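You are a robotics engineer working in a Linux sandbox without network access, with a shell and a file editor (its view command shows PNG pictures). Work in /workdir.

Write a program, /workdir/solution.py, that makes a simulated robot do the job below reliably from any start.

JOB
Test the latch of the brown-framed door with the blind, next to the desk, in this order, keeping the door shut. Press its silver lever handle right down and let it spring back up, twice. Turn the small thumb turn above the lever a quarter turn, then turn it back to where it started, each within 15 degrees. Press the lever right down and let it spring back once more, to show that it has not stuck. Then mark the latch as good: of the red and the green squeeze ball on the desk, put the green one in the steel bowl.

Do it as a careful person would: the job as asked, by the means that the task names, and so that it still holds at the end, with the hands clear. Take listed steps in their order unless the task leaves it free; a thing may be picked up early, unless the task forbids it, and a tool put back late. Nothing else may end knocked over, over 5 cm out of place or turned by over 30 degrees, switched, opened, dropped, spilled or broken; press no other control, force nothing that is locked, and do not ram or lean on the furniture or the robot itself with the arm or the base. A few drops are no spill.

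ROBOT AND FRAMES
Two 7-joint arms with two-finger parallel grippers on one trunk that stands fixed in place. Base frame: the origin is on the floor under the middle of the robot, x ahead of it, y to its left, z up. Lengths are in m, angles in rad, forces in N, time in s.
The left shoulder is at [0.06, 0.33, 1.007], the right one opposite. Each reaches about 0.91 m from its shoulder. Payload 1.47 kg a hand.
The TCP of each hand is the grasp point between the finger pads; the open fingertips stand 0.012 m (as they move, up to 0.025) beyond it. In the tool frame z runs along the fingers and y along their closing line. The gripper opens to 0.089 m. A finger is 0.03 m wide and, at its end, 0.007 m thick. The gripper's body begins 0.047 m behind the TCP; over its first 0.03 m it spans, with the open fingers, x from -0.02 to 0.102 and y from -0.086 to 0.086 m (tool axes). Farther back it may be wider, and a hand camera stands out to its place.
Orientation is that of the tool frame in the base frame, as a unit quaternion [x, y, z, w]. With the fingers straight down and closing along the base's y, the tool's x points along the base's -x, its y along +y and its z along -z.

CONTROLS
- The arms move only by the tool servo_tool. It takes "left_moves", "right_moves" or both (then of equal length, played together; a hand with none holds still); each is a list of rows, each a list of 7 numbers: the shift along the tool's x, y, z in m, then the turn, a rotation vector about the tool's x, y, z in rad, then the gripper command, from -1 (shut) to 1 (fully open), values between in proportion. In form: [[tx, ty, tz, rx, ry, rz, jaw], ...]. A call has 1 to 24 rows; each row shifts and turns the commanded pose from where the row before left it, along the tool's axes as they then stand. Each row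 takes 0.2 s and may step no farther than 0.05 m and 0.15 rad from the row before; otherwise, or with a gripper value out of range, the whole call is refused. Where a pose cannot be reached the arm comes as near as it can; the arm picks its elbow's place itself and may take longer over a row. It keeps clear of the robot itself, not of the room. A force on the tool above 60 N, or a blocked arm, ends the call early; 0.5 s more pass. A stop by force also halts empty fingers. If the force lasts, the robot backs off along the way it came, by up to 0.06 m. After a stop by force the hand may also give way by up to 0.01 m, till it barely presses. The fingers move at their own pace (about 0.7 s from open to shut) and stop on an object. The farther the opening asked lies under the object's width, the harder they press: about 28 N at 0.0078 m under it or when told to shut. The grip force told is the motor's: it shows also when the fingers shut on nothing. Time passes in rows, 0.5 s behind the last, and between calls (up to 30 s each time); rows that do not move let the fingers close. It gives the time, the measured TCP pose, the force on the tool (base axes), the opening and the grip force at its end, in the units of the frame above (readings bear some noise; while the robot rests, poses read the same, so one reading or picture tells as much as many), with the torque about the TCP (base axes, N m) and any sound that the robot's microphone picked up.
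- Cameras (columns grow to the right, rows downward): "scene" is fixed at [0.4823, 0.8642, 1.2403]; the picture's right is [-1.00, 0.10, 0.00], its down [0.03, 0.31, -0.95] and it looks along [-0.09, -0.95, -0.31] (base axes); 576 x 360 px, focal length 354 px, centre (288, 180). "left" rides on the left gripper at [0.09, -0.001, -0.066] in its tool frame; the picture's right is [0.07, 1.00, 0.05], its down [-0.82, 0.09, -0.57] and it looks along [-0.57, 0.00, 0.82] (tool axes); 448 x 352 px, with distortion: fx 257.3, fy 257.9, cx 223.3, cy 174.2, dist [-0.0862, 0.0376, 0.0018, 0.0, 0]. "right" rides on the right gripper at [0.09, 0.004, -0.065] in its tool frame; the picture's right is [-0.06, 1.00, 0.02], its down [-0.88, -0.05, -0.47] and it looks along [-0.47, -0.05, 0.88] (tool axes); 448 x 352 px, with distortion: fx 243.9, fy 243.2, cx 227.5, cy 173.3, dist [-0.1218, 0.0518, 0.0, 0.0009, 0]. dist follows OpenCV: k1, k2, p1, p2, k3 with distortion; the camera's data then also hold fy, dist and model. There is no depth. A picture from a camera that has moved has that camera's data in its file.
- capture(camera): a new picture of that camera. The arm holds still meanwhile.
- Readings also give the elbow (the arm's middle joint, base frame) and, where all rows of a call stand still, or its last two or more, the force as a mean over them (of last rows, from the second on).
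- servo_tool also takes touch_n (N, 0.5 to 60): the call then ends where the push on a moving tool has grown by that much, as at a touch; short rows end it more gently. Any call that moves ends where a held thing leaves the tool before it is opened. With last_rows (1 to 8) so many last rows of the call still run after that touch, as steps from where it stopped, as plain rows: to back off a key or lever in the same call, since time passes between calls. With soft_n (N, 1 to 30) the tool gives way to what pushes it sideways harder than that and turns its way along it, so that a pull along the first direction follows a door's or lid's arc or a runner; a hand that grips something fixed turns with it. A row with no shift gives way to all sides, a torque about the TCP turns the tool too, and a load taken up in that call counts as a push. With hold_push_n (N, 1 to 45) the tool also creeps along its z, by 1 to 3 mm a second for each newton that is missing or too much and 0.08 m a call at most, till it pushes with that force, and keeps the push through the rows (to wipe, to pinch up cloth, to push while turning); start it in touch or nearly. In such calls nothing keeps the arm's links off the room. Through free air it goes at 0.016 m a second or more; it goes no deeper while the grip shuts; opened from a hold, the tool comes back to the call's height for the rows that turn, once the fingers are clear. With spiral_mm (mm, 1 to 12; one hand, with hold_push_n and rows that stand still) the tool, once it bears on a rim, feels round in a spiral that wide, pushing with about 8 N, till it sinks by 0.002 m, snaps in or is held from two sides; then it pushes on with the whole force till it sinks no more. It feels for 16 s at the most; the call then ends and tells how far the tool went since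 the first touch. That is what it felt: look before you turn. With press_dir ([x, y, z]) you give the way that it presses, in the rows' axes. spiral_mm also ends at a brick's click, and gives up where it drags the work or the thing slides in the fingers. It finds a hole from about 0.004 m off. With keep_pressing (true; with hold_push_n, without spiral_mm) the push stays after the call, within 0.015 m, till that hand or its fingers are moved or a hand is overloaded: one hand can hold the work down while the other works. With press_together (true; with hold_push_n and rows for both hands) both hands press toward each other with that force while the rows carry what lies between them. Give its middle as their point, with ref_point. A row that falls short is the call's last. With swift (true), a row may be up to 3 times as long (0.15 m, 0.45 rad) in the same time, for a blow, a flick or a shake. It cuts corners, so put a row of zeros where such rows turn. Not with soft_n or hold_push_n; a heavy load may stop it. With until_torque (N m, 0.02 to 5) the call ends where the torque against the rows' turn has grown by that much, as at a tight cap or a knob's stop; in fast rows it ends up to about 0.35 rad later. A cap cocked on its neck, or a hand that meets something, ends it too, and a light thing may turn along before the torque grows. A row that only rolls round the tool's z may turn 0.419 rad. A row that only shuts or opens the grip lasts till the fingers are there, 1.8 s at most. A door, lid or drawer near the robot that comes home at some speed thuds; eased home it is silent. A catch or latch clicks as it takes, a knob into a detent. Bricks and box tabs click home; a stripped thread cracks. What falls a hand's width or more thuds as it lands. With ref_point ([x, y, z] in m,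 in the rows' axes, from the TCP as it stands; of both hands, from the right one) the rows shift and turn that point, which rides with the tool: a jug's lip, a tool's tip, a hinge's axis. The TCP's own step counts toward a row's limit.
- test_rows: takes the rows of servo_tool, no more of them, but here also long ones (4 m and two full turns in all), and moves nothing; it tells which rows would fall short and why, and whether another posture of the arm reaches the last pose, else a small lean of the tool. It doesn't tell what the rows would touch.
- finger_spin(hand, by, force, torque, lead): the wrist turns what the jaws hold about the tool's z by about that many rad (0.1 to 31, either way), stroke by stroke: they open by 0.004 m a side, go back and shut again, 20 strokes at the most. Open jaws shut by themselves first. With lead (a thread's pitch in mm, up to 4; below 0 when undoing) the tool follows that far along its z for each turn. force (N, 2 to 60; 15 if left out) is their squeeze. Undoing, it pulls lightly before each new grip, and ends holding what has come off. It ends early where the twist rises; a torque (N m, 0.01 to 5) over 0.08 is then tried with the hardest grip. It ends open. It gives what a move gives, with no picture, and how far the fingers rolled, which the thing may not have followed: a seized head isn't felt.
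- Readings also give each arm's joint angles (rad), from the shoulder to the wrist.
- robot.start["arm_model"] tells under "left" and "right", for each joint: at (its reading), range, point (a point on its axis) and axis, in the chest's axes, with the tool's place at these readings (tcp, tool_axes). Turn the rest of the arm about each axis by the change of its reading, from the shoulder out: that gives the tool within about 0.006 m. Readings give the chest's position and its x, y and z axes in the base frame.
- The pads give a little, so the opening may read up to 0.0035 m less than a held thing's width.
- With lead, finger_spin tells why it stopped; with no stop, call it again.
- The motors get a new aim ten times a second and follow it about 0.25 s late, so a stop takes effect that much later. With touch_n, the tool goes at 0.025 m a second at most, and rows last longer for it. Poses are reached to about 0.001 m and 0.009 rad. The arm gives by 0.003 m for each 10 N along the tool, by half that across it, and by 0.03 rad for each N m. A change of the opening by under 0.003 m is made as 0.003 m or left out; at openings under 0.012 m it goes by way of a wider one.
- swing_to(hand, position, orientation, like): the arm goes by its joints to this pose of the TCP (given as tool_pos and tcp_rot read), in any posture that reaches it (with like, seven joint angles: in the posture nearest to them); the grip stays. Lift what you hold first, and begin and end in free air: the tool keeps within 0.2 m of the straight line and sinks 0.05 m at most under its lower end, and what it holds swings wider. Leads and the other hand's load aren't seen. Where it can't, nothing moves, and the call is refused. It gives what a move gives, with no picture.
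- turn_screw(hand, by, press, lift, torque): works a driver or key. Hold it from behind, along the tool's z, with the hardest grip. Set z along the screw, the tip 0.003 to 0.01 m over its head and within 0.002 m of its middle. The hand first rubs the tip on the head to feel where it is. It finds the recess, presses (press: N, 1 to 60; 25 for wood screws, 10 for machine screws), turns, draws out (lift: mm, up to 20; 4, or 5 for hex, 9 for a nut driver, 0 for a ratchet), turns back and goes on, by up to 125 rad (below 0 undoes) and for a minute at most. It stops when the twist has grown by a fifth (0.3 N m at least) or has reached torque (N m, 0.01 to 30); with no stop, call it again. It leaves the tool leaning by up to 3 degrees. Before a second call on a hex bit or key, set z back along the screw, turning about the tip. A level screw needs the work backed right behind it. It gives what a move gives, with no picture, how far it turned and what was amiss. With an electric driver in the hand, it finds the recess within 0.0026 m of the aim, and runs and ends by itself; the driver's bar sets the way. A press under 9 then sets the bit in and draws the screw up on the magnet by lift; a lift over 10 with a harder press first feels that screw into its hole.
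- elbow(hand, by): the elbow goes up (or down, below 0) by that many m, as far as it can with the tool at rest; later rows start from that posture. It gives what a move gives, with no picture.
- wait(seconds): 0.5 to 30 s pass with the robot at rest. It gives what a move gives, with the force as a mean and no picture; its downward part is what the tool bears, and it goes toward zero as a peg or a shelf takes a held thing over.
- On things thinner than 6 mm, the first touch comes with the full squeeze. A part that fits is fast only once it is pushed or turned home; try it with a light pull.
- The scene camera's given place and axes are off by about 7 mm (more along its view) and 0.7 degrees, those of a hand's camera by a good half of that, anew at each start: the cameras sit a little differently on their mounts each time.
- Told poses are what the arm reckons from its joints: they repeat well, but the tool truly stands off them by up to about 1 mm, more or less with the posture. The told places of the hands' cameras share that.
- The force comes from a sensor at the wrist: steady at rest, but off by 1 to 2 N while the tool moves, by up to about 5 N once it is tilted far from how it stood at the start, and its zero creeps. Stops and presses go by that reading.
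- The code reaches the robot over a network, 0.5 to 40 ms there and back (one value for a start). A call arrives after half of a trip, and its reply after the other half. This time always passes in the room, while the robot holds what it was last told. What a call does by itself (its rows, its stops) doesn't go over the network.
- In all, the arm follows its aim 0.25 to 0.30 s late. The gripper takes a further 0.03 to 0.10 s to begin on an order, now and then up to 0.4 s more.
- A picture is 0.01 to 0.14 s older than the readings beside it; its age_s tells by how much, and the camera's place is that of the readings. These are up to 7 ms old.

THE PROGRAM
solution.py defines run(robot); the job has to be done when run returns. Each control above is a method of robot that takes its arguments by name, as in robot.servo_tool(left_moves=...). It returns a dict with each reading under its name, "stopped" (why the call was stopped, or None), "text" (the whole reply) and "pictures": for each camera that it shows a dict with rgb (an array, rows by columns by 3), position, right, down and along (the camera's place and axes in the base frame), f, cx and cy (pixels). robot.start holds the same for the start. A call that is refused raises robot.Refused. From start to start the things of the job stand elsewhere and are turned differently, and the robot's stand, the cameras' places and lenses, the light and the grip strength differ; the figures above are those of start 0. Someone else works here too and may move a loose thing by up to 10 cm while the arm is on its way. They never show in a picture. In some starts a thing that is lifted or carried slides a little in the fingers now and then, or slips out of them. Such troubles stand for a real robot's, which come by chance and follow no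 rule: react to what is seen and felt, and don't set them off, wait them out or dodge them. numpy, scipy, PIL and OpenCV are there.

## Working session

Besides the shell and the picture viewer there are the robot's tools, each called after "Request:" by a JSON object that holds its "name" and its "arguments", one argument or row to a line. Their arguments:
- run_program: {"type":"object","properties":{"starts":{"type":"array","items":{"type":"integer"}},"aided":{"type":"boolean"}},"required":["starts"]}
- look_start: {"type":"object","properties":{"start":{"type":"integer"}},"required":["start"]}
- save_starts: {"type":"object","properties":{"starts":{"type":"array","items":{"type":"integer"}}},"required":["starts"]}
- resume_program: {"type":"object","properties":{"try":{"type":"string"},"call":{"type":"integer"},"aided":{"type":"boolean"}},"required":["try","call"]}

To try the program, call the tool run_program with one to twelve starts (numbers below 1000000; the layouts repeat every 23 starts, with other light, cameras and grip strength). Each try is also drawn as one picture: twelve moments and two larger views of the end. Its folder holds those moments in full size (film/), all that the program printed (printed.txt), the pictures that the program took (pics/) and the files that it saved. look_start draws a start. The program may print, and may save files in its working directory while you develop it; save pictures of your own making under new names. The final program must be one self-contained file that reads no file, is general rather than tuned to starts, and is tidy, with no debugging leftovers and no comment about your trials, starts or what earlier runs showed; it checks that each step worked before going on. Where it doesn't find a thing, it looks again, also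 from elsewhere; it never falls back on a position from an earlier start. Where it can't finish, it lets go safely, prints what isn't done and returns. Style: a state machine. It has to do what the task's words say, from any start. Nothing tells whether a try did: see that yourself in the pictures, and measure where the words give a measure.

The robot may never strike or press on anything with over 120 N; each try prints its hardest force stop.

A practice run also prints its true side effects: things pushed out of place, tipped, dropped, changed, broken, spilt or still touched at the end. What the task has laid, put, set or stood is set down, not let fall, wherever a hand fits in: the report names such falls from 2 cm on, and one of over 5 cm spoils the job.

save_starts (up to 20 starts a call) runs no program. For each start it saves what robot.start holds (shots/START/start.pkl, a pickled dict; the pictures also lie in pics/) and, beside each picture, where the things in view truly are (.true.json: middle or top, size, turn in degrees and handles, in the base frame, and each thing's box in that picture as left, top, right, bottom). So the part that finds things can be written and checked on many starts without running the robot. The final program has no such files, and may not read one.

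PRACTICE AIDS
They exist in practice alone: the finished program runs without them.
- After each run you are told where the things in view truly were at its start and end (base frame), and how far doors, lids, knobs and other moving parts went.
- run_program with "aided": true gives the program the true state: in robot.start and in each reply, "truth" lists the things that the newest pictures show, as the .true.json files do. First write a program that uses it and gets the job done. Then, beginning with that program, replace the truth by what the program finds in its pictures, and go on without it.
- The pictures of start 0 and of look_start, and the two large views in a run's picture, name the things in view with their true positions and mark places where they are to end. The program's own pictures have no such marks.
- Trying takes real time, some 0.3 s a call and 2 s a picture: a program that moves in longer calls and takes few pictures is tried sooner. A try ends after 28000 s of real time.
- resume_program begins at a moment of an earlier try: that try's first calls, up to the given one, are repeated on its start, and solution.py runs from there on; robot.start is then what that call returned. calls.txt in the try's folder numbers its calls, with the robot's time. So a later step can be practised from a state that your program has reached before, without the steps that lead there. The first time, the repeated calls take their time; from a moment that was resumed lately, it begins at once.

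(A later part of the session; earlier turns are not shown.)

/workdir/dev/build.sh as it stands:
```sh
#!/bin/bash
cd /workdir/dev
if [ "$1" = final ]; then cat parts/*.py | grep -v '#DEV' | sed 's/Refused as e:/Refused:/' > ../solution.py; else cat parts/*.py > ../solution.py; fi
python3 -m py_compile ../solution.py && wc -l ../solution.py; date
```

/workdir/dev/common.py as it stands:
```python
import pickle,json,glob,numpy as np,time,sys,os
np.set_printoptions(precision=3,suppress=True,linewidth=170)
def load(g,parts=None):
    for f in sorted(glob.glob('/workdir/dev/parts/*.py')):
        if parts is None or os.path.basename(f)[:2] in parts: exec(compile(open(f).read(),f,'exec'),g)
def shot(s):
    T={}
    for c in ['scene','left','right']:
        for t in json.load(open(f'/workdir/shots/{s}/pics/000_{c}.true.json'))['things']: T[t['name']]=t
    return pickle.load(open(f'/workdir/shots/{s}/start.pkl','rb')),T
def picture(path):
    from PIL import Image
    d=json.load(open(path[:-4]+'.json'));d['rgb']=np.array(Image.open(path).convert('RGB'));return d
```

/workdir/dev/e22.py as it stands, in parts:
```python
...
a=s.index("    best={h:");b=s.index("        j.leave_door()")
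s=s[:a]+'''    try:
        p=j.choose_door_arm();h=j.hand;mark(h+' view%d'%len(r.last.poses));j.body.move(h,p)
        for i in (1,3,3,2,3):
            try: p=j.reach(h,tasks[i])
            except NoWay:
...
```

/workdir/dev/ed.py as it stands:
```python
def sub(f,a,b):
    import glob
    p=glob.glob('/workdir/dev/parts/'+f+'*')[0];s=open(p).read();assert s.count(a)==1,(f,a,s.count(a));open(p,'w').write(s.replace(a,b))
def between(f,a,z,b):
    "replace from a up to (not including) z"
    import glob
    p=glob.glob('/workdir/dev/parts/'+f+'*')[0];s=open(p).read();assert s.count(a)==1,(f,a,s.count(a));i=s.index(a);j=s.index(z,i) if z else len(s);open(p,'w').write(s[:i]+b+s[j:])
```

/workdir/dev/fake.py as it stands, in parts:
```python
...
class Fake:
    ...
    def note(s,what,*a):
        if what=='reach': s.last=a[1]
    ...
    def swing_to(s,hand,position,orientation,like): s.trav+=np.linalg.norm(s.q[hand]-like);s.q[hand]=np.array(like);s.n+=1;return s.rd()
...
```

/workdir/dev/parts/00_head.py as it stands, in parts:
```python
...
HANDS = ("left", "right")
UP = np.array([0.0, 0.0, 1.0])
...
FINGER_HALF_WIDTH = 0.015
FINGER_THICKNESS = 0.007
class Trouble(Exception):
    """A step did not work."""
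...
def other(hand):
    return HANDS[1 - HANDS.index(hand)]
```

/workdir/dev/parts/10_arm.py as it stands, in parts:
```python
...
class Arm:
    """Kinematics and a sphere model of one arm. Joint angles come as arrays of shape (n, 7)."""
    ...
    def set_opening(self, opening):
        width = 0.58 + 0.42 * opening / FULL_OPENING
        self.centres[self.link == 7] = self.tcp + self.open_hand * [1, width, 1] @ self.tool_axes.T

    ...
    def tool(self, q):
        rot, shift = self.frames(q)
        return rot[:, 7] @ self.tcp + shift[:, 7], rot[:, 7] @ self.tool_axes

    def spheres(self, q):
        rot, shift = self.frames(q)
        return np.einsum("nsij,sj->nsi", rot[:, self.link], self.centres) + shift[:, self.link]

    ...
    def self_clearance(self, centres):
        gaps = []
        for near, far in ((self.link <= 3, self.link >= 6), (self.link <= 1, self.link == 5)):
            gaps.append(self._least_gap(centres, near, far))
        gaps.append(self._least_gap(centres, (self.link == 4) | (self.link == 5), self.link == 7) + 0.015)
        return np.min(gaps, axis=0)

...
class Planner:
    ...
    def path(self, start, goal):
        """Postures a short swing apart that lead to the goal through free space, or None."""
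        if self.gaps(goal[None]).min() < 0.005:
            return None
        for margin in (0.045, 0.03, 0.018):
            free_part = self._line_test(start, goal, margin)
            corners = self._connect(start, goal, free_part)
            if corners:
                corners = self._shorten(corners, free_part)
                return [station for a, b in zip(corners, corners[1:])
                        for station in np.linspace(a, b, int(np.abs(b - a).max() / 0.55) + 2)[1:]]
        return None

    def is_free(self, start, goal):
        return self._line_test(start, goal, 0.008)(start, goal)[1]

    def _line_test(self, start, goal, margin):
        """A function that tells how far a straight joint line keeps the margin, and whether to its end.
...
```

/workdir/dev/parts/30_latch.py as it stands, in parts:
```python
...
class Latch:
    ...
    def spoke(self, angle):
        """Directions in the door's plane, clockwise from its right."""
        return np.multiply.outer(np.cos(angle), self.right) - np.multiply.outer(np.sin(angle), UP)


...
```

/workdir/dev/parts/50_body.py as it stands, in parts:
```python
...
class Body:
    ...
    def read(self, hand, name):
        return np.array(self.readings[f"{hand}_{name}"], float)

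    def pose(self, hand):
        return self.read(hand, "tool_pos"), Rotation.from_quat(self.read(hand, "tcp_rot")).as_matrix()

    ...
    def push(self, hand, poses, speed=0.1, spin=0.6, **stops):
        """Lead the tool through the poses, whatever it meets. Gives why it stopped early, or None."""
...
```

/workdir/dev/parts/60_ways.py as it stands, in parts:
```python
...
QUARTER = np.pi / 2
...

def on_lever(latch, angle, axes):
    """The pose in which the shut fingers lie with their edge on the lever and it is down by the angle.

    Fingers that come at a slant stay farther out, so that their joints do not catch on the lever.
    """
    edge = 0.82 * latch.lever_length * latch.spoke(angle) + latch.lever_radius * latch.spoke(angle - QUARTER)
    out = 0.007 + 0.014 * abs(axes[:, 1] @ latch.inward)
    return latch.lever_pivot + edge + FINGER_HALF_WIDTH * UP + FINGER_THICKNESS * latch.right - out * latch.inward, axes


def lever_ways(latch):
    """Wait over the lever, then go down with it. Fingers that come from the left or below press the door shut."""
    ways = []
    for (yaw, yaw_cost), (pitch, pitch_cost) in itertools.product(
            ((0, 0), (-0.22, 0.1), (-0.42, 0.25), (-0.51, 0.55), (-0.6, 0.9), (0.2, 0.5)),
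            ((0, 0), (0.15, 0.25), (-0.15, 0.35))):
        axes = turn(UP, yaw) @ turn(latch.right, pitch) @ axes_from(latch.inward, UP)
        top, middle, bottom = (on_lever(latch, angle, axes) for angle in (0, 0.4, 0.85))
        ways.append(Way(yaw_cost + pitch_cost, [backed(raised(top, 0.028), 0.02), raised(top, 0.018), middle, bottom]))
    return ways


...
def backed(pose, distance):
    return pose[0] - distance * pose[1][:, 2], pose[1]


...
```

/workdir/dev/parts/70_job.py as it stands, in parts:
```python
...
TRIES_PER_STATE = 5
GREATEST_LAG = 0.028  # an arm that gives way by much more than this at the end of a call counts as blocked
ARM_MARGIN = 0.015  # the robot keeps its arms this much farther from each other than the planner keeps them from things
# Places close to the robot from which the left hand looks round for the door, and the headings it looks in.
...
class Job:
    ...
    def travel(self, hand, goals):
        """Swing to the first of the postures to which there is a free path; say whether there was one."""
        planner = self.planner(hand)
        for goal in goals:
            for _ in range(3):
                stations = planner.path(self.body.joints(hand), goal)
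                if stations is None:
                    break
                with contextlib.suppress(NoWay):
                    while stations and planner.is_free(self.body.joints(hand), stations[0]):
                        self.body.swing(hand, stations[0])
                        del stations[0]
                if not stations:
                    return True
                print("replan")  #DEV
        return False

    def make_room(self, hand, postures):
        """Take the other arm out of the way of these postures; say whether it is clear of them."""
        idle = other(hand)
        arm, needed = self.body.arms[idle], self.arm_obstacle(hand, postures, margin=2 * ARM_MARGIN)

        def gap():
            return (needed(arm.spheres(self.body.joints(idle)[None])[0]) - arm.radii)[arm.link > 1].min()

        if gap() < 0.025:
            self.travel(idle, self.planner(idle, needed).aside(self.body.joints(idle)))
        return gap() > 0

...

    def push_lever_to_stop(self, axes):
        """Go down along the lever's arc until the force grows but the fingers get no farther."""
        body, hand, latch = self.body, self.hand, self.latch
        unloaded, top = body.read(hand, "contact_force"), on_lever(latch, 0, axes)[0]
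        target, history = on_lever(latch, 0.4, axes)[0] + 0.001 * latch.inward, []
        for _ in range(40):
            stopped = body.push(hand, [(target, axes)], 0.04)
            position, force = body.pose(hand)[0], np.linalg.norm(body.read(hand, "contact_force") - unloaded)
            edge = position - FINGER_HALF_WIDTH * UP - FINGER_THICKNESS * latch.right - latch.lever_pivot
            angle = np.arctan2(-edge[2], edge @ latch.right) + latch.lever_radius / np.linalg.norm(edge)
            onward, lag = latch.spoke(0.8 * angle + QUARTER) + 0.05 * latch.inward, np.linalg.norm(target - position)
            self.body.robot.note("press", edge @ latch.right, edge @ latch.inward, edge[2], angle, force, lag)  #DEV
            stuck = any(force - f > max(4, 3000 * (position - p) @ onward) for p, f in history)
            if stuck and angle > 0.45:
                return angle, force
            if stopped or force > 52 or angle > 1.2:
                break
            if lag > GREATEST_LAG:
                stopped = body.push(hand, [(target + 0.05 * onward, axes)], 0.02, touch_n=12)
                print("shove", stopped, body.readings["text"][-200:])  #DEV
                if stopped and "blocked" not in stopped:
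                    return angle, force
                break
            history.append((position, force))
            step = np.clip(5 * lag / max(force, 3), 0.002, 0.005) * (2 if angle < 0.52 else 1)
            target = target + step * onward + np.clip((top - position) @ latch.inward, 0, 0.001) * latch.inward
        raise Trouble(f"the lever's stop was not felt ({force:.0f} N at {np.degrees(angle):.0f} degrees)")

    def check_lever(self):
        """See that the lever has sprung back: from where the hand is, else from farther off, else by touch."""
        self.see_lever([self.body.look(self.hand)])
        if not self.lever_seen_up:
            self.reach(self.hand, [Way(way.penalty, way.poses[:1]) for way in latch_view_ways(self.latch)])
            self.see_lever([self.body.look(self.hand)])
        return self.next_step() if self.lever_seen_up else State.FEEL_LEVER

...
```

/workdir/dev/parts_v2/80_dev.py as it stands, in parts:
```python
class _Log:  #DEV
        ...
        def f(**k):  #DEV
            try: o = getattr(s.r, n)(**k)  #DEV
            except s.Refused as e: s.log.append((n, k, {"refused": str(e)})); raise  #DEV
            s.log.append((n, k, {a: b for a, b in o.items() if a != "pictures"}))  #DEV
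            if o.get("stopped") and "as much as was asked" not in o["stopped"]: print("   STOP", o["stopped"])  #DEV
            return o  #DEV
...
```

```bash
cd /workdir/dev; export OMP_NUM_THREADS=1 OPENBLAS_NUM_THREADS=1; python3 ana.py 0 ../runs/01[2489]_start*; cat > t27.py <<'E'
from common import *
load(globals())
d=sys.argv[1];a,b=int(sys.argv[2]),int(sys.argv[3])
log=pickle.load(open(d+'/log.pkl','rb'));c=0;st=log[0][2];arms={h:Arm(h,st) for h in HANDS};prev=st
for n,k,o in log[1:]:
    if n=='note':
        if a<=c<b: print('  --',k['what'],k['a'] if k['what'] in('state','merits') else '')
        continue
    c+=1
    if a<=c<=b and n!='capture':
        h=k.get('hand') or [h for h in HANDS if h+'_moves' in k][0]
        if 'refused' in o: print(c,n,h,'REFUSED',np.round(k['like'],2),o['refused']);continue
        for g in HANDS: arms[g].set_opening(o[g+'_opening'])
        def gap(q):
            A=arms[h].spheres(np.array([q]))[0];B=arms[other(h)].spheres(np.array([o[other(h)+'_joint angles']]))[0]
            D=np.linalg.norm(A[:,None]-B,axis=-1)-arms[h].radii[:,None]-arms[other(h)].radii;i,j=np.unravel_index(D.argmin(),D.shape)
            return '%.3f(%d,%d) self %.3f'%(D.min(),arms[h].link[i],arms[other(h)].link[j],arms[h].self_clearance(A[None])[0])
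        print(c,n,h,'t',o['t'],'q',np.round(o[h+'_joint angles'],2),gap(o[h+'_joint angles']),*(['like',np.round(k['like'],2),gap(k['like'])] if 'like' in k else []))
    if 't' in o and n!='capture': prev=o
E
python3 t27.py ../runs/019_start39 8 26
```

```text
s/012_start1 FIND_DOOR off left [ 1.09 -1.02 -0.12  2.78  0.54 -0.26 -0.63] D 0.90 dd 0.053 oth 0.302 ease 0.94
s/012_start1 MEASURE_LATCH off left [ 1.86  0.01 -0.71  1.91  1.29 -1.14  0.15] D 5.16 dd 0.182 oth 0.195 ease 0.81
s/012_start1 MEASURE_LATCH off left [ 1.73  0.22 -0.64  1.98  0.83 -1.11  0.21] D 5.31 dd 0.181 oth 0.153 ease 1.00
s/012_start1 MEASURE_LATCH off left [ 1.6   0.44 -0.57  2.05  0.37 -1.08  0.27] D 4.64 dd 0.194 oth 0.167 ease 1.00
/012_start11 FEEL_LEVER off right [ 1.8   0.93 -1.34  2.53  1.99 -0.83 -0.45] D 0.78 dd 0.136 oth 0.085 ease 1.00
/012_start11 FEEL_LEVER off right [ 1.81  1.17 -1.36  2.68  2.15 -0.55 -0.52] D 1.08 dd 0.190 oth 0.091 ease 0.82
/012_start11 FEEL_LEVER off right [ 1.81  1.41 -1.39  2.82  2.31 -0.26 -0.6 ] D 1.61 dd 0.268 oth 0.117 ease 0.69
/012_start11 FEEL_LEVER off right [ 1.63  1.04 -1.33  2.91  2.04 -0.66 -0.26] D 0.79 dd 0.154 oth 0.125 ease 0.63
/012_start11 FEEL_LEVER off right [ 1.81  1.4  -1.38  2.83  2.28 -0.27 -0.57] D 1.55 dd 0.259 oth 0.118 ease 0.72
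/012_start11 PRESS_LEVER REFUSED right [ 1.76  1.47 -1.81  2.96  2.08  0.03 -0.67] oth 0.130 it found no way there; nothing moved
/012_start11 PRESS_LEVER REFUSED right [ 1.68  1.82 -1.73  2.96  2.35  0.41 -0.85] oth 0.149 it found no way there; nothing moved
/012_start19 MEASURE_LATCH off right [-1.44 -1.24  1.09  1.65 -0.14  1.3   1.4 ] D 2.69 dd 0.327 oth 0.067 ease 1.00
/012_start19 MEASURE_LATCH REFUSED right [-1.   -0.86  1.13  1.93 -1.52  1.63  2.37] oth 0.108 it found no way there; nothing moved
/012_start19 MEASURE_LATCH off right [-1.07 -0.88  1.27  1.89 -1.34  1.49  1.98] D 0.51 dd 0.086 oth 0.073 ease 1.00
/012_start19 MEASURE_LATCH off right [-1.36 -1.16  1.52  1.66 -0.5   1.2   1.31] D 0.42 dd 0.059 oth 0.055 ease 1.00
/012_start19 MEASURE_LATCH off right [-1.51 -1.39  1.49  1.49 -0.02  1.17  1.42] D 0.59 dd 0.077 oth 0.096 ease 1.00
/014_start11 FEEL_LEVER off right [ 1.79  1.39 -1.39  2.78  2.29 -0.28 -0.6 ] D 1.61 dd 0.271 oth 0.109 ease 0.69
/014_start11 FEEL_LEVER off right [ 1.71  1.03 -1.28  2.83  2.06 -0.59 -0.43] D 1.10 dd 0.198 oth 0.110 ease 0.82
/014_start11 FEEL_LEVER off right [ 1.79  1.39 -1.39  2.79  2.29 -0.28 -0.59] D 1.62 dd 0.275 oth 0.109 ease 0.70
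/014_start11 PRESS_LEVER off right [ 1.73  1.2  -1.74  2.88  1.73 -0.33 -0.41] D 2.54 dd 0.375 oth 0.119 ease 0.33
/014_start11 PRESS_LEVER off right [ 1.18  1.1  -1.53  2.92  2.26 -0.67 -0.42] D 0.74 dd 0.134 oth 0.091 ease 0.59
/014_start11 PRESS_LEVER off right [ 1.42  1.31 -1.62  2.86  2.22 -0.34 -0.59] D 1.08 dd 0.174 oth 0.102 ease 0.74
/014_start11 PRESS_LEVER off right [ 1.66  1.51 -1.71  2.8   2.19 -0.01 -0.76] D 1.59 dd 0.249 oth 0.102 ease 0.77
/014_start16 MEASURE_LATCH off left [ 0.86  0.36  0.49  2.2   0.21 -0.89 -0.28] D 1.17 dd 0.118 oth 0.061 ease 1.00
/014_start16 FEEL_LEVER REFUSED left [ 1.05  0.77  0.47  1.88  0.17 -1.08 -0.4 ] oth 0.019 it found no way there; nothing moved
/014_start16 MEASURE_LATCH off right [ 1.23 -1.    0.67  1.55 -0.11  1.72 -2.31] D 0.49 dd 0.078 oth 0.032 ease 1.00
/014_start16 MEASURE_LATCH off right [ 1.38 -1.06  0.89  1.5  -0.06  1.62 -2.02] D 0.65 dd 0.101 oth 0.031 ease 1.00
/014_start16 MEASURE_LATCH off right [ 1.43 -0.87  0.93  1.58 -0.47  1.88 -1.77] D 0.61 dd 0.099 oth 0.031 ease 1.00
/014_start16 MEASURE_LATCH off right [ 1.4  -1.    0.97  1.55 -0.35  1.86 -1.91] D 0.79 dd 0.130 oth 0.032 ease 1.00
/014_start16 MEASURE_LATCH REFUSED right [ 1.44 -1.04  1.07  1.8  -0.74  2.11 -1.6 ] oth 0.031 it found no way there; nothing moved
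/014_start16 MEASURE_LATCH off right [ 1.45 -1.08  1.07  2.07 -0.91  2.32 -1.41] D 0.74 dd 0.140 oth 0.031 ease 1.00
/014_start16 MEASURE_LATCH off right [ 1.43 -1.17  1.47  2.03 -0.79  2.64 -1.14] D 1.37 dd 0.181 oth 0.031 ease 1.00
/014_start16 FIND_DOOR off left [ 0.95 -0.93 -0.31  2.81 -0.45 -0.46  0.17] D 0.70 dd 0.063 oth 0.454 ease 0.88
/014_start16 FEEL_LEVER off right [ 1.03 -1.02  1.    1.76 -0.74  2.46 -0.64] D 0.48 dd 0.084 oth 0.135 ease 1.00
/014_start16 FEEL_LEVER off right [ 0.87 -1.09  0.95  1.61 -1.02  2.29 -0.8 ] D 0.76 dd 0.122 oth 0.135 ease 1.00
/014_start25 PICK_BALL off right [-1.11 -0.91  1.19  1.8   1.15  0.81  1.61] D 0.39 dd 0.056 oth 0.090 ease 1.00
/014_start36 MEASURE_LATCH off right [ 0.99 -1.07  0.14  0.97 -0.84  2.63 -2.43] D 0.98 dd 0.133 oth 0.371 ease 0.94
/018_start16 MEASURE_LATCH off left [ 0.91  0.35  0.42  2.21  0.2  -0.88 -0.25] D 1.28 dd 0.124 oth 0.060 ease 1.00
/018_start16 PRESS_LEVER off left [ 1.16  0.48  0.11  1.95 -0.33 -0.71  0.3 ] D 0.98 dd 0.069 oth 0.046 ease 0.92
/018_start27 MEASURE_LATCH off right [ 0.67 -0.98 -0.06  1.11  0.    2.14 -2.18] D 0.75 dd 0.110 oth 0.367 ease 0.98
/018_start39 PRESS_LEVER off left [ 1.61  0.75 -0.46  1.71 -0.21 -0.9   0.44] D 4.19 dd 0.261 oth 0.040 ease 1.00
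/019_start39 MEASURE_LATCH off left [ 0.57  0.12  0.21  2.04 -0.86 -0.99 -0.63] D 4.97 dd 0.182 oth 0.103 ease 1.00
/019_start39 MEASURE_LATCH off left [ 0.7   0.24  0.36  2.12 -0.34 -0.94 -0.45] D 5.31 dd 0.182 oth 0.067 ease 1.00
/019_start39 MEASURE_LATCH off left [ 0.82  0.37  0.5   2.2   0.18 -0.89 -0.27] D 2.81 dd 0.230 oth 0.109 ease 1.00
/019_start39 PRESS_LEVER off left [ 1.73  0.74 -0.54  1.73  0.01 -0.89  0.38] D 1.65 dd 0.141 oth 0.053 ease 1.00
/019_start48 MEASURE_LATCH off right [ 0.46 -0.69  0.05  2.12  0.86  0.46 -1.69] D 0.76 dd 0.094 oth 0.155 ease 1.00
8 swing_to left t 12.3 q [ 0.48 -0.45 -0.    1.83 -1.31 -0.54 -1.46] 0.224(7,6) self 0.062 like [ 0.5  -0.45 -0.01  1.84 -1.31 -0.53 -1.46] 0.224(7,6) self 0.062
9 swing_to left t 13.8 q [ 0.36 -0.35  0.07  1.82 -1.86 -0.88 -1.34] 0.156(7,7) self 0.062 like [ 0.36 -0.35  0.07  1.82 -1.85 -0.87 -1.34] 0.156(7,7) self 0.062
10 servo_tool left t 16.8 q [ 0.26 -0.24  0.13  1.8  -2.4  -1.22 -1.21] 0.264(7,7) self 0.057
  -- reach 
  -- state ['MEASURE_LATCH', 'left']
12 servo_tool left t 19.3 q [ 0.26 -0.24  0.14  1.8  -2.4  -1.22 -1.21] 0.268(7,7) self 0.057
13 servo_tool right t 21.3 q [ 1.02 -0.86 -0.29  1.82 -0.26  2.15 -2.46] 0.292(7,7) self 0.062
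  -- merits [{'left': [np.float64(1.7238644412880664), np.float64(0.9743633720508362), np.float64(1.742903908815165)], 'right': [np.float64(1.139809616845637), np.float64(0.7819238635893899), np.float64(0.9310243626079118)]}]
14 swing_to right t 31.8 q [ 0.92 -0.77 -0.19  1.65 -0.28  2.09 -2.56] 0.286(7,7) self 0.062 like [ 0.92 -0.77 -0.19  1.65 -0.27  2.09 -2.57] 0.286(7,7) self 0.062
15 swing_to right t 32.8 q [ 0.67 -0.82 -0.03  1.66 -0.39  2.12 -2.46] 0.326(7,7) self 0.062 like [ 0.66 -0.81 -0.03  1.65 -0.38  2.12 -2.46] 0.326(7,7) self 0.062
16 servo_tool left t 34.7 q [ 0.31 -0.12  0.13  1.88 -1.89 -1.13 -1.  ] 0.222(7,7) self 0.059
17 swing_to left t 36.1 q [ 0.35  0.    0.15  1.96 -1.38 -1.03 -0.81] 0.189(7,7) self 0.062 like [ 0.44  0.    0.06  1.96 -1.38 -1.03 -0.81] 0.190(7,7) self 0.061
18 swing_to left t 41.1 q [ 1.91 -0.31 -0.82  2.04  2.29  0.5   2.45] 0.118(7,7) self 0.062 like [ 0.57  0.12  0.21  2.04 -0.86 -0.99 -0.63] 0.119(7,7) self 0.062
19 swing_to left t 42.6 q [ 2.57 -0.24 -1.38  1.99  2.85  0.5   2.57] 0.085(7,7) self 0.062 like [ 0.7   0.24  0.36  2.12 -0.34 -0.94 -0.45] 0.085(7,7) self 0.062
20 swing_to left t 47.4 q [-0.9  -0.86  1.74  2.18 -0.3  -0.95  1.02] 0.120(7,7) self 0.062 like [ 0.82  0.37  0.5   2.2   0.18 -0.89 -0.27] 0.119(7,7) self 0.062
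21 swing_to left t 48.6 q [-0.58 -0.69  1.42  2.28 -0.19 -1.04  0.85] 0.063(7,7) self 0.061 like [-0.58 -0.65  1.44  2.28 -0.17 -1.04  0.8 ] 0.063(7,7) self 0.061
22 swing_to left t 49.8 q [-0.22 -0.42  1.12  2.38 -0.06 -1.13  0.55] 0.106(7,7) self 0.059 like [-0.25 -0.45  1.14  2.38 -0.05 -1.13  0.59] 0.106(7,7) self 0.059
23 swing_to left t 50.9 q [ 0.14 -0.18  0.88  2.32  0.02 -1.04  0.32] 0.107(7,7) self 0.061 like [ 0.13 -0.18  0.9   2.32  0.02 -1.04  0.31] 0.107(7,7) self 0.061
24 swing_to left t 52.3 q [ 0.52  0.09  0.65  2.26  0.1  -0.96  0.03] 0.097(7,7) self 0.062 like [ 0.52  0.09  0.65  2.26  0.09 -0.96  0.04] 0.097(7,7) self 0.062
25 swing_to left t 53.5 q [ 0.89  0.36  0.42  2.21  0.16 -0.89 -0.23] 0.120(7,7) self 0.062 like [ 0.9   0.35  0.41  2.21  0.16 -0.88 -0.23] 0.119(7,7) self 0.062
  -- reach 
26 servo_tool left t 55.5 q [ 0.89  0.35  0.42  2.21  0.16 -0.89 -0.23] 0.119(7,7) self 0.062
```

```bash
cd /workdir/dev; export OMP_NUM_THREADS=1 OPENBLAS_NUM_THREADS=1; python3 t27.py ../runs/012_start1 12 24 | cut -c1-200; python3 t27.py ../runs/018_start39 1 200 | grep -B3 -A3 "1.61  0.75 -0.46" | cut -c1-200; python3 - <<'E'
import pickle
log=pickle.load(open('/workdir/runs/019_start39/log.pkl','rb'));c=0
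for n,k,o in log[1:]:
    if n=='note': continue
    c+=1
    if c in(17,18,19): print(c,k,o['text'][-300:] if c==18 else '')
E
```

```text
12 swing_to right t 22.2 q [-0.89 -0.76 -0.08  1.71 -0.4   2.07  1.89] 0.276(2,7) self 0.062 like [-0.87 -0.77 -0.09  1.71 -0.4   2.08  1.9 ] 0.277(2,7) self 0.062
13 swing_to right t 24.1 q [-0.56 -0.8   0.14  1.7  -0.42  2.    1.97] 0.302(2,7) self 0.062 like [-0.53 -0.8   0.14  1.7  -0.43  2.01  1.99] 0.304(2,7) self 0.062
14 swing_to right t 25.2 q [-0.22 -0.84  0.38  1.7  -0.44  1.93  2.05] 0.253(6,5) self 0.062 like [-0.19 -0.83  0.37  1.7  -0.45  1.94  2.07] 0.254(6,5) self 0.062
15 swing_to left t 26.4 q [ 2.06 -0.39 -0.84  1.75  2.26 -1.17 -0.01] 0.217(5,6) self 0.058 like [ 2.12 -0.42 -0.85  1.77  2.2  -1.19  0.02] 0.219(5,6) self 0.057
16 swing_to left t 27.7 q [ 1.9  -0.19 -0.71  1.83  1.78 -1.14  0.07] 0.198(6,6) self 0.059 like [ 1.99 -0.21 -0.78  1.84  1.75 -1.16  0.09] 0.198(6,6) self 0.058
17 swing_to left t 32.4 q [ 0.32 -0.46  0.44  2.14 -1.74  0.66 -3.05] 0.234(6,7) self 0.062 like [ 1.86  0.01 -0.71  1.91  1.29 -1.14  0.15] 0.195(6,7) self 0.059
18 swing_to left t 33.8 q [ 0.22 -0.28  0.7   2.08 -2.31  0.79 -3.01] 0.153(7,7) self 0.062 like [ 1.73  0.22 -0.64  1.98  0.83 -1.11  0.21] 0.153(7,7) self 0.060
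19 swing_to left t 37.4 q [ 2.44  0.86 -1.68  1.98 -2.86  0.54 -2.24] 0.136(5,2) self 0.062 like [ 1.6   0.44 -0.57  2.05  0.37 -1.08  0.27] 0.167(7,7) self 0.060
20 swing_to left t 41.3 q [ 1.5   0.66 -0.53  2.12 -0.09 -1.06  0.35] 0.131(7,1) self 0.061 like [ 1.48  0.65 -0.5   2.12 -0.09 -1.06  0.33] 0.131(7,1) self 0.061
  -- reach 
21 servo_tool left t 42.6 q [ 1.5   0.66 -0.53  2.12 -0.09 -1.06  0.35] 0.132(7,1) self 0.061
22 servo_tool left t 43.4 q [ 1.5   0.66 -0.53  2.12 -0.09 -1.06  0.35] 0.132(7,1) self 0.061
24 servo_tool left t 44.8 q [ 1.6   0.7  -0.5   2.04  0.07 -0.98  0.28] 0.094(7,1) self 0.062
17 {'hand': 'left', 'position': [0.35806985442318895, -0.11237195670146005, 1.263920316387871], 'like': [0.43647941650014366, 0.00019762164636251064, 0.06117434681138871, 1.9569618530477486, -1.3803506676246786, -1.0349180204946162, -0.809891012107107], 'orientation': [0.11373282858554692, 0.7125846642540251, -0.6748786758602435, 0.1543590387409596]} 
18 {'hand': 'left', 'position': [0.3376845125831268, -0.1946523268130782, 1.2645845654856909], 'like': [0.5658960284822638, 0.12207598205562864, 0.20899106466005518, 2.03951502128568, -0.8613417942933934, -0.9855506206173273, -0.631532887782016], 'orientation': [0.1204512106133202, -0.636239525876076, 0.7595906485351991, 0.06093289942754279]} 3]
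right_wrist_torque: [-0.01, 0.0, -0.02]
right_opening: 0.0
right_grip_force: 19.2
right_joint angles: [0.674, -0.812, -0.026, 1.653, -0.389, 2.121, -2.457]
right_elbow: [-0.0768, -0.4408, 1.2468]
chest position: [-0.0, 0.0001, 1.007]
chest axes: [[1.0, 0.0, 0.0], [0.0, 1.0, 0.0], [0.0, 0.0, 1.0]]
19 {'hand': 'left', 'position': [0.32498793669770776, -0.25362198745303655, 1.2041148680822586], 'like': [0.6953126404643841, 0.24395434246489475, 0.3568077825087217, 2.122068189523611, -0.3423329209621082, -0.9361832207400385, -0.45317476345692503], 'orientation': [0.3749157776917447, -0.5359413228134757, 0.7114243075714815, 0.2570613015122545]} Traceback (most recent call last):
  File "/workdir/dev/t27.py", line 11, in <module>
    h=k.get('hand') or [h for h in HANDS if h+'_moves' in k][0]
                       ~~~~~~~~~~~~~~~~~~~~~~~~~~~~~~~~~~~~~^^^
IndexError: list index out of range
```

```bash
cd /workdir/dev; export OMP_NUM_THREADS=1 OPENBLAS_NUM_THREADS=1; cat > t28.py <<'E'
from common import *
load(globals())
R=[]
for d in sorted(glob.glob('../runs/0*/log.pkl')):
    log=pickle.load(open(d,'rb'))
    if not isinstance(log,list) or not isinstance(log[0],tuple) or log[0][0]!='start': continue
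    prev=log[0][2];c=0
    for n,k,o in log[1:]:
        if n=='note': continue
        c+=1
        if n=='swing_to' and 'refused' not in o and 'like' in k:
            h=k['hand'];q0=np.array(prev[h+'_joint angles']);q1=np.array(o[h+'_joint angles']);l=np.array(k['like'])
            if np.abs(l-q0).max()<.8:
                D=np.linalg.norm(q1-l);cross=q0[1]*l[1]<0 or min(abs(q0[1]),abs(l[1]))<.05
                R.append((D,cross,np.dot(prev[h+'_tcp_rot'],k['orientation'])<0,h=='left'))
                if D>.9: print(d[8:20],c,h,'D %.2f'%D,q0.round(2),l.round(2),q1.round(2),'dot %.2f'%np.dot(prev[h+'_tcp_rot'],k['orientation']))
        if 'left_joint angles' in o: prev=o
R=np.array(R);print(len(R),'cross',R[:,1].sum(),'neg',R[:,2].sum(),'left cross',(R[:,1]*R[:,3]).sum())
E
python3 t28.py
```

```text
010_start14/ 10 right D 3.00 [-0.81  0.65  1.52  1.49 -1.93  0.1   1.56] [-0.62  1.33  2.17  1.91 -2.34  0.34  1.17] [-0.09 -0.09  0.52  1.95 -0.84 -0.95  0.94] dot 0.95
010_start14/ 88 right D 1.24 [ 2.24 -1.22 -1.36  2.42  0.94  0.9   0.87] [ 2.39 -1.48 -1.41  2.35  0.95  0.95  0.54] [ 2.36 -0.66 -1.66  2.3   1.46  1.66  0.32] dot 0.98
010_start14/ 90 right D 3.56 [ 2.53 -0.92 -1.72  2.23  1.55  1.69 -0.04] [ 2.61 -1.51 -1.56  2.15  1.46  1.38 -0.44] [0.67 0.35 0.01 2.25 2.64 2.53 0.05] dot 0.97
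010_start14/ 111 left D 1.76 [-0.57  0.92 -2.56  2.09  1.22  1.26  1.82] [-1.04  1.23 -2.68  2.25  1.38  1.05  2.35] [-0.06  0.91 -2.95  2.36  0.32  0.39  2.99] dot 0.87
010_start14/ 139 right D 1.02 [ 2.51 -0.92 -0.39  1.95  1.12 -0.56  0.49] [ 2.89 -1.31 -0.34  2.05  1.36 -0.79  0.18] [ 2.28 -1.1  -0.43  2.2   1.24 -0.24  0.72] dot 0.98
011_start14/ 15 right D 0.98 [-1.16 -0.45  1.26  1.88 -0.73 -1.22  1.33] [-1.48 -0.9   1.09  1.8  -0.47 -1.48  1.81] [-1.09 -0.37  1.26  1.9  -0.76 -1.17  1.25] dot 1.00
011_start14/ 16 right D 1.41 [-1.09 -0.37  1.26  1.9  -0.76 -1.17  1.25] [-1.59 -1.05  1.    1.78 -0.35 -1.54  1.99] [-1.01 -0.3   1.24  1.91 -0.79 -1.12  1.18] dot 1.00
011_start14/ 38 left D 0.97 [ 1.15 -0.45 -1.26  1.88  0.74 -1.22 -1.33] [ 1.48 -0.9  -1.09  1.8   0.47 -1.48 -1.81] [ 1.09 -0.38 -1.25  1.89  0.76 -1.17 -1.26] dot 1.00
011_start14/ 39 left D 1.40 [ 1.09 -0.38 -1.25  1.89  0.76 -1.17 -1.26] [ 1.59 -1.05 -1.    1.78  0.35 -1.54 -1.99] [ 1.01 -0.3  -1.24  1.91  0.78 -1.12 -1.19] dot 1.00
012_start1/l 5 left D 0.90 [ 1.01 -0.79 -0.03  2.52  0.37  0.12 -0.94] [ 1.09 -1.02 -0.12  2.78  0.54 -0.26 -0.63] [ 1.29 -1.01 -0.1   2.67  1.15 -0.37 -1.23] dot 0.95
012_start1/l 17 left D 5.16 [ 1.9  -0.19 -0.71  1.83  1.78 -1.14  0.07] [ 1.86  0.01 -0.71  1.91  1.29 -1.14  0.15] [ 0.32 -0.46  0.44  2.14 -1.74  0.66 -3.05] dot 0.96
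012_start11/ 28 right D 1.08 [ 1.56  0.49 -1.06  2.57  1.72 -1.25 -0.28] [ 1.81  1.17 -1.36  2.68  2.15 -0.55 -0.52] [ 1.56  0.55 -1.12  2.76  1.69 -1.11 -0.16] dot 1.00
012_start19/ 12 right D 2.69 [-1.16 -0.85  0.65  1.53 -0.06  1.67  1.81] [-1.44 -1.24  1.09  1.65 -0.14  1.3   1.4 ] [-0.09  0.21  1.02  1.53 -1.55  2.23  2.05] dot -0.89
014_start11/ 29 right D 1.61 [ 1.84  0.98 -1.44  2.61  2.1  -0.64 -0.45] [ 1.79  1.39 -1.39  2.78  2.29 -0.28 -0.6 ] [ 1.49  0.49 -1.18  2.91  1.51 -1.12 -0.  ] dot 1.00
014_start11/ 31 right D 1.10 [ 1.62  0.65 -1.17  2.88  1.82 -0.92 -0.25] [ 1.71  1.03 -1.28  2.83  2.06 -0.59 -0.43] [ 1.32  0.41 -0.99  2.9   1.66 -1.18 -0.14] dot 1.00
014_start11/ 60 right D 2.54 [ 1.8   0.88 -1.78  2.96  1.28 -0.64 -0.05] [ 1.73  1.2  -1.74  2.88  1.73 -0.33 -0.41] [ 0.6  -0.24 -0.56  2.85  1.3  -1.55 -0.5 ] dot 1.00
014_start11/ 65 right D 1.08 [ 1.2   0.66 -1.55  3.    1.95 -1.02 -0.08] [ 1.42  1.31 -1.62  2.86  2.22 -0.34 -0.59] [ 1.5   0.73 -1.66  2.97  1.67 -0.86 -0.1 ] dot 0.97
014_start16/ 18 left D 1.17 [ 0.57  0.12  0.56  2.21  0.41 -0.4   0.09] [ 0.86  0.36  0.49  2.2   0.21 -0.89 -0.28] [ 0.33  0.7   1.25  2.16  0.38 -1.   -0.87] dot 0.95
014_start16/ 87 right D 1.37 [ 1.59 -0.72  1.29  1.96 -0.84  2.72 -0.99] [ 1.43 -1.17  1.47  2.03 -0.79  2.64 -1.14] [ 1.34 -0.54  1.76  1.87 -0.33  3.   -0.13] dot 0.99
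014_start36/ 8 right D 0.98 [ 1.   -0.69 -0.07  0.94 -0.46  2.57 -2.44] [ 0.99 -1.07  0.14  0.97 -0.84  2.63 -2.43] [ 0.47 -1.04 -0.35  1.06 -0.4   2.36 -2.86] dot 0.98
018_start16/ 20 left D 1.28 [ 0.58  0.1   0.53  2.21  0.4  -0.39  0.11] [ 0.91  0.35  0.42  2.21  0.2  -0.88 -0.25] [ 0.32  0.7   1.26  2.16  0.39 -1.   -0.88] dot 0.95
018_start16/ 93 left D 0.98 [ 0.92  0.    0.32  2.31 -0.56 -0.23  0.72] [ 1.16  0.48  0.11  1.95 -0.33 -0.71  0.3 ] [ 1.68  0.55 -0.57  1.9  -0.48 -0.8   0.74] dot 0.98
018_start39/ 102 left D 4.19 [ 1.51  0.55 -0.36  1.67 -0.74 -0.52  0.9 ] [ 1.61  0.75 -0.46  1.71 -0.21 -0.9   0.44] [ 0.33  1.14  1.41  1.64 -3.05  0.49  1.95] dot 0.99
019_start39/ 18 left D 4.97 [ 0.35  0.    0.15  1.96 -1.38 -1.03 -0.81] [ 0.57  0.12  0.21  2.04 -0.86 -0.99 -0.63] [ 1.91 -0.31 -0.82  2.04  2.29  0.5   2.45] dot -0.94
019_start39/ 119 left D 1.65 [ 1.51  0.53 -0.36  1.79 -0.52 -0.65  0.88] [ 1.73  0.74 -0.54  1.73  0.01 -0.89  0.38] [ 0.94  0.77  0.65  1.72  0.09 -0.91 -0.45] dot 0.98
800 cross 86.0 neg 49.0 left cross 63.0
```

```bash
cd /workdir/dev; cat parts/00_head.py parts/10_arm.py > ../solution.py; cat >> ../solution.py <<'E'
def run(robot):
    import pickle
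    A={'hand': 'left', 'position': [0.35806985442318895, -0.11237195670146005, 1.263920316387871], 'like': [0.35, 0.00019762164636251064, 0.15, 1.9569618530477486, -1.3803506676246786, -1.0349180204946162, -0.809891012107107], 'orientation': [0.11373282858554692, 0.7125846642540251, -0.6748786758602435, 0.1543590387409596]} 
    B={'hand': 'left', 'position': [0.3376845125831268, -0.1946523268130782, 1.2645845654856909], 'like': [0.5658960284822638, 0.12207598205562864, 0.20899106466005518, 2.03951502128568, -0.8613417942933934, -0.9855506206173273, -0.631532887782016], 'orientation': [0.1204512106133202, -0.636239525876076, 0.7595906485351991, 0.06093289942754279]}
    Bn=dict(B,orientation=[-x for x in B['orientation']])
    for tag,k in (('Bn',Bn),('A',A),('B',B),('A',A),('B',B),('B',B),('B',B),('A',A),('Bn',Bn)):
        try: r=robot.swing_to(**k);print(tag,r['t'],r['left_joint angles'])
        except robot.Refused as e: print(tag,e)
E
```

```text
(no output)
```

Request:
{"name": "resume_program", "arguments": {
  "try": "019_start39",
  "call": 17
}}

```text
start 39: the program ran to its end; ended at 72 s after 9 calls; force stops 0; side effects: none; picture: runs/021_start39/film.png
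truly, at the start (base frame, m): courtyard door lever middle [0.283, -0.402, 1.014], turned to -0.0 degrees (shut 0.0, open 40.0); courtyard door thumb turn middle [0.362, -0.401, 1.078], turned to -0.0 degrees (shut 0.0, open 90.0); green squeeze ball middle [0.336, 0.212, 0.771]; steel finger bath bowl middle [0.5, 0.17, 0.768], turned 34.0 degrees; courtyard door middle [0.132, -0.618, 1.103], turned to 0.0 degrees (shut 0.0, open 80.0)
truly, at the end (base frame, m): courtyard door lever middle [0.283, -0.402, 1.014], turned to -0.0 degrees (shut 0.0, open 40.0); courtyard door thumb turn middle [0.362, -0.401, 1.078], turned to -0.0 degrees (shut 0.0, open 90.0); green squeeze ball middle [0.336, 0.212, 0.771]; steel finger bath bowl middle [0.5, 0.17, 0.768], turned 34.0 degrees; courtyard door middle [0.132, -0.618, 1.103], turned to 0.0 degrees (shut 0.0, open 80.0)
truly, parts that move: courtyard door lever turns from 0 (shut) to 40 (open) degrees: -0 at the start, -0 to -0 on the way, -0 at the end; courtyard door thumb turn turns from 0 (shut) to 90 (open) degrees: -0 at the start, -0 to -0 on the way, -0 at the end; courtyard door turns from 0 (shut) to 80 (open) degrees: 0 at the start, 0 to 0 on the way, 0 at the end
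Bn 41.1 [1.923, -0.312, -0.833, 2.04, 2.274, 0.504, 2.456]
A 45.9 [0.557, 0.002, -0.059, 1.962, -1.37, -1.038, -0.82]
B 50.8 [1.915, -0.307, -0.827, 2.04, 2.281, 0.51, 2.456]
A 55.6 [0.62, 0.0, -0.122, 1.96, -1.375, -1.037, -0.819]
B 60.5 [1.92, -0.311, -0.826, 2.037, 2.283, 0.494, 2.45]
B 61.2 [1.92, -0.311, -0.826, 2.037, 2.283, 0.494, 2.449]
B 62.0 [1.92, -0.311, -0.826, 2.037, 2.283, 0.494, 2.449]
A 67.1 [0.675, -0.002, -0.178, 1.963, -1.374, -1.035, -0.82]
Bn 72.3 [1.923, -0.314, -0.831, 2.039, 2.271, 0.499, 2.459]
```

```bash
cd /workdir/dev; cat parts/00_head.py parts/10_arm.py > ../solution.py; cat >> ../solution.py <<'E'
def run(robot):
    import pickle
    st=robot.start
    print('arm_model' in st)
    arms={h:Arm(h,st) for h in HANDS}
    def go(tag,h,q):
        q=np.array(q,float);p,R=(a[0] for a in arms[h].tool(q[None]))
        try:
            r=robot.swing_to(hand=h,position=p.tolist(),orientation=Rotation.from_matrix(R).as_quat().tolist(),like=q.tolist());print(tag,r['t'],r[h+'_joint angles'],'D %.2f'%np.linalg.norm(r[h+'_joint angles']-q))
        except robot.Refused as e: print(tag,e)
    A=np.array([0.436, 0.0, 0.061, 1.957, -1.380, -1.035, -0.810]);B=np.array([0.566, 0.122, 0.209, 2.0395, -0.861, -0.9856, -0.6315])
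    for s in (.3,.6,.8,.9,.97,1,1.03,1.1,1.3,1.6,2,0): go(s,'left',A+s*(B-A))
    go('r','right',[0.3, -0.812, -0.026, 1.653, -0.389, 2.121, -2.457])
    go('r','right',[0., -0.812, -0.026, 1.653, -0.389, 2.121, -2.457])
    for s in (1,2,0): go(s,'left',A+s*(B-A))
E
```

```text
(no output)
```

Request:
{"name": "resume_program", "arguments": {
  "try": "019_start39",
  "call": 17
}}

```text
start 39: the program ran to its end; ended at 62 s after 17 calls; force stops 0; side effects: none; picture: runs/022_start39/film.png
truly, at the start (base frame, m): courtyard door lever middle [0.283, -0.402, 1.014], turned to -0.0 degrees (shut 0.0, open 40.0); courtyard door thumb turn middle [0.362, -0.401, 1.078], turned to -0.0 degrees (shut 0.0, open 90.0); green squeeze ball middle [0.336, 0.212, 0.771]; steel finger bath bowl middle [0.5, 0.17, 0.768], turned 34.0 degrees; courtyard door middle [0.132, -0.618, 1.103], turned to 0.0 degrees (shut 0.0, open 80.0)
truly, at the end (base frame, m): courtyard door lever middle [0.283, -0.402, 1.014], turned to -0.0 degrees (shut 0.0, open 40.0); courtyard door thumb turn middle [0.362, -0.401, 1.078], turned to -0.0 degrees (shut 0.0, open 90.0); green squeeze ball middle [0.336, 0.212, 0.771]; steel finger bath bowl middle [0.5, 0.17, 0.768], turned 34.0 degrees; courtyard door middle [0.132, -0.618, 1.103], turned to 0.0 degrees (shut 0.0, open 80.0)
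truly, parts that move: courtyard door lever turns from 0 (shut) to 40 (open) degrees: -0 at the start, -0 to -0 on the way, -0 at the end; courtyard door thumb turn turns from 0 (shut) to 90 (open) degrees: -0 at the start, -0 to -0 on the way, -0 at the end; courtyard door turns from 0 (shut) to 80 (open) degrees: 0 at the start, 0 to 0 on the way, 0 at the end
True
0.3 37.2 [0.389, 0.04, 0.194, 1.981, -1.223, -1.021, -0.757] D 0.12
0.6 38.1 [0.429, 0.073, 0.239, 2.009, -1.068, -0.998, -0.712] D 0.12
0.8 39.0 [0.456, 0.096, 0.267, 2.025, -0.969, -0.986, -0.67] D 0.12
0.9 39.8 [0.469, 0.112, 0.283, 2.033, -0.916, -0.984, -0.654] D 0.12
0.97 40.7 [0.478, 0.124, 0.293, 2.033, -0.883, -0.981, -0.642] D 0.12
1 41.5 [0.482, 0.129, 0.298, 2.037, -0.867, -0.981, -0.641] D 0.12
1.03 42.2 [0.487, 0.127, 0.302, 2.047, -0.841, -0.981, -0.642] D 0.12
1.1 43.1 [0.497, 0.134, 0.312, 2.053, -0.81, -0.97, -0.623] D 0.12
1.3 44.1 [0.522, 0.164, 0.342, 2.065, -0.712, -0.965, -0.586] D 0.12
1.6 45.0 [0.567, 0.199, 0.384, 2.094, -0.543, -0.951, -0.545] D 0.12
2 46.0 [0.695, 0.244, 0.36, 2.124, -0.34, -0.939, -0.454] D 0.01
0 48.0 [0.407, -0.003, 0.091, 1.962, -1.379, -1.035, -0.808] D 0.04
r 49.1 [0.328, -0.813, -0.033, 1.649, -0.396, 2.129, -2.438] D 0.04
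r 50.3 [-0.017, -0.815, -0.023, 1.658, -0.382, 2.114, -2.47] D 0.02
1 55.5 [1.922, -0.311, -0.827, 2.039, 2.286, 0.497, 2.447] D 4.97
2 56.9 [2.573, -0.244, -1.382, 1.988, 2.84, 0.506, 2.569] D 5.30
0 62.4 [0.768, 0.002, -0.271, 1.953, -1.384, -1.035, -0.806] D 0.47
```

```bash
cd /workdir/dev; cp -r parts parts_v3; cat > e1.py <<'E'
from ed import *
sub('10',"int(np.abs(b - a).max() / 0.55) + 2)[1:]]","int(np.abs(b - a).max() / 0.3) + 2)[1:]]")
sub('10','''    def is_free(self, start, goal):
        return self._line_test(start, goal, 0.008)(start, goal)[1]
''','''    def is_next(self, start, goal):
        """Whether one short, free swing leads from the start to the goal."""
        return np.abs(goal - start).max() < 1.2 and self._line_test(start, goal, 0.008)(start, goal)[1]
''')
sub('70',"planner.is_free(","planner.is_next(")
between('60','def on_lever','def lever_ways','''def on_lever(latch, angle, axes):
    """The pose in which the shut fingers lie with their edge near the lever's end and it is down by the angle.

    Fingers that come at a slant stay farther out, so that their joints do not catch on the lever.
    """
    contact = 0.89 * latch.lever_length * latch.spoke(angle) + latch.lever_radius * latch.spoke(angle - QUARTER)
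    fingers = latch.lever_pivot + contact + FINGER_HALF_WIDTH * UP + FINGER_THICKNESS * latch.right
    return backed((fingers, axes), 0.007 + 0.018 * abs(axes[:, 1] @ latch.inward))


def angle_under_fingers(latch, pose):
    """How far down the lever is when the fingers lie on it in this pose."""
    return min(np.arange(-0.2, 1.4, 0.005), key=lambda a: np.linalg.norm(on_lever(latch, a, pose[1])[0] - pose[0]))


''')
between('70','    def push_lever_to_stop','    def check_lever','''    def push_lever_to_stop(self, axes):
        """Go down along the lever's arc until the force grows but the fingers get no farther.

        Where the arm gives too much to hold the lever there, a last stroke goes on to the stop without resting.
        """
        body, hand, latch = self.body, self.hand, self.latch
        unloaded, top = body.read(hand, "contact_force"), on_lever(latch, 0, axes)[0]
        target, history = on_lever(latch, 0.4, axes)[0] + 0.001 * latch.inward, []
        for _ in range(50):
            stopped = body.push(hand, [(target, axes)], 0.04)
            position, force = body.pose(hand)[0], np.linalg.norm(body.read(hand, "contact_force") - unloaded)
            angle, lag = angle_under_fingers(latch, (position, axes)), np.linalg.norm(target - position)
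            onward = latch.spoke(0.85 * angle + QUARTER) + 0.05 * latch.inward
            edge = position - FINGER_HALF_WIDTH * UP - FINGER_THICKNESS * latch.right - latch.lever_pivot  #DEV
            self.body.robot.note("press", edge @ latch.right, edge @ latch.inward, edge[2], angle, force, lag)  #DEV
            stuck = any(force - f > max(4, 3000 * (position - p) @ onward) for p, f in history)
            if stuck and angle > 0.45:
                return angle, force
            if stopped or force > 52 or angle > 1.2 or lag > 0.005 + 0.002 * force:
                break
            if lag > GREATEST_LAG - 0.0015:
                stopped = body.push(hand, [(target + 0.04 * onward, axes)], 0.02, touch_n=12)
                print("shove", round(force), round(np.degrees(angle)), stopped and stopped[:70])  #DEV
                if stopped and "blocked" not in stopped:
                    return angle, force
                break
            history.append((position, force))
            step = np.clip(5 * lag / max(force, 3), 0.002, 0.005) * (2 if angle < 0.52 else 1)
            target = target + min(step, GREATEST_LAG - lag) * onward
            target += np.clip((top - position) @ latch.inward, 0, 0.001) * latch.inward
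        raise Trouble(f"the lever's stop was not felt ({force:.0f} N at {np.degrees(angle):.0f} degrees)")

''')
sub('70',"GREATEST_LAG = 0.028  # an arm that gives way by much more than this at the end of a call counts as blocked","GREATEST_LAG = 0.0335  # an arm that gives way by more than this at the end of a call counts as blocked")
sub('70',"ARM_MARGIN = 0.015  # the robot keeps its arms this much farther from each other than the planner keeps them from things","ARM_MARGIN = 0.02  # the robot keeps its arms this much farther apart than the planner keeps them from things")
sub('70',"margin=2 * ARM_MARGIN","margin=ARM_MARGIN + 0.015")
E
python3 e1.py; ./build.sh; export OMP_NUM_THREADS=1 OPENBLAS_NUM_THREADS=1; (DOOR=1 python3 fake.py 16 13 4 11 2 > /tmp/a.txt &  DOOR=1 NEAR=0.01 python3 fake.py 16 13 4 11 2 >/tmp/b.txt; wait); cat /tmp/a.txt /tmp/b.txt
```

```text
1549 ../solution.py
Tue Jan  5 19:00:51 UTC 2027
16 look:13(1.8) left view4:8(1.1) F0.51:0(1.0) L0.51:0(1.1) L0.51:0(1.1) T:7(1.7) L0.51:9(0.7) TROUBLE  21s
13 look:15(1.8) left view4:9(1.1) F0.42:0(1.2) L0.42:0(1.3) L0.42:1(1.2) T:1(1.7) L0.42:7(1.2) TROUBLE  14s
4 look:7(1.8) left view4:16(1.1) F0.22:1(1.1) L0.22:0(1.1) L0.22:0(1.1) T:0(2.2) L0.41:2(1.1) TROUBLE  19s
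11 look:9(2.1) right view4:9(0.9) F0.42:3(1.4) L0.42:0(1.7) L0.42:0(1.7) T:9(1.1) L0.42:2(1.1) TROUBLE  12s
2 look:9(2.1) right view13:5(1.2) F0.42:0(1.4) L0.42:0(1.4) L0.42:0(1.4) T:0(1.9) L0.42:0(1.4) TROUBLE  11s
16 look:13(1.8) left view4:7(1.1) F0.51:0(0.9) L0.51:0(1.0) L0.51:0(1.0) T:11(1.7) L0.51:8(0.6) TROUBLE  24s
13 look:15(1.8) left view13:11(1.3) F0.42:0(1.5) L0.42:0(1.5) L0.42:0(1.5) T:0(1.9) L0.42:0(1.5) TROUBLE  13s
4 look:7(1.8) left view4:16(1.1) F0.41:3(1.1) L0.41:0(1.3) L0.41:0(1.3) T:0(2.2) L0.41:0(1.2) TROUBLE  17s
11 look:9(2.1) right view4:7(0.7) F0.42:4(1.2) L0.42:0(1.6) L0.42:0(1.6) T:10(1.0) L0.42:9(1.3) TROUBLE  14s
2 look:9(2.1) right view13:7(1.0) F0.42:1(1.3) L0.42:0(1.4) L0.42:0(1.4) T:0(1.9) L0.42:0(1.4) TROUBLE  12s
```

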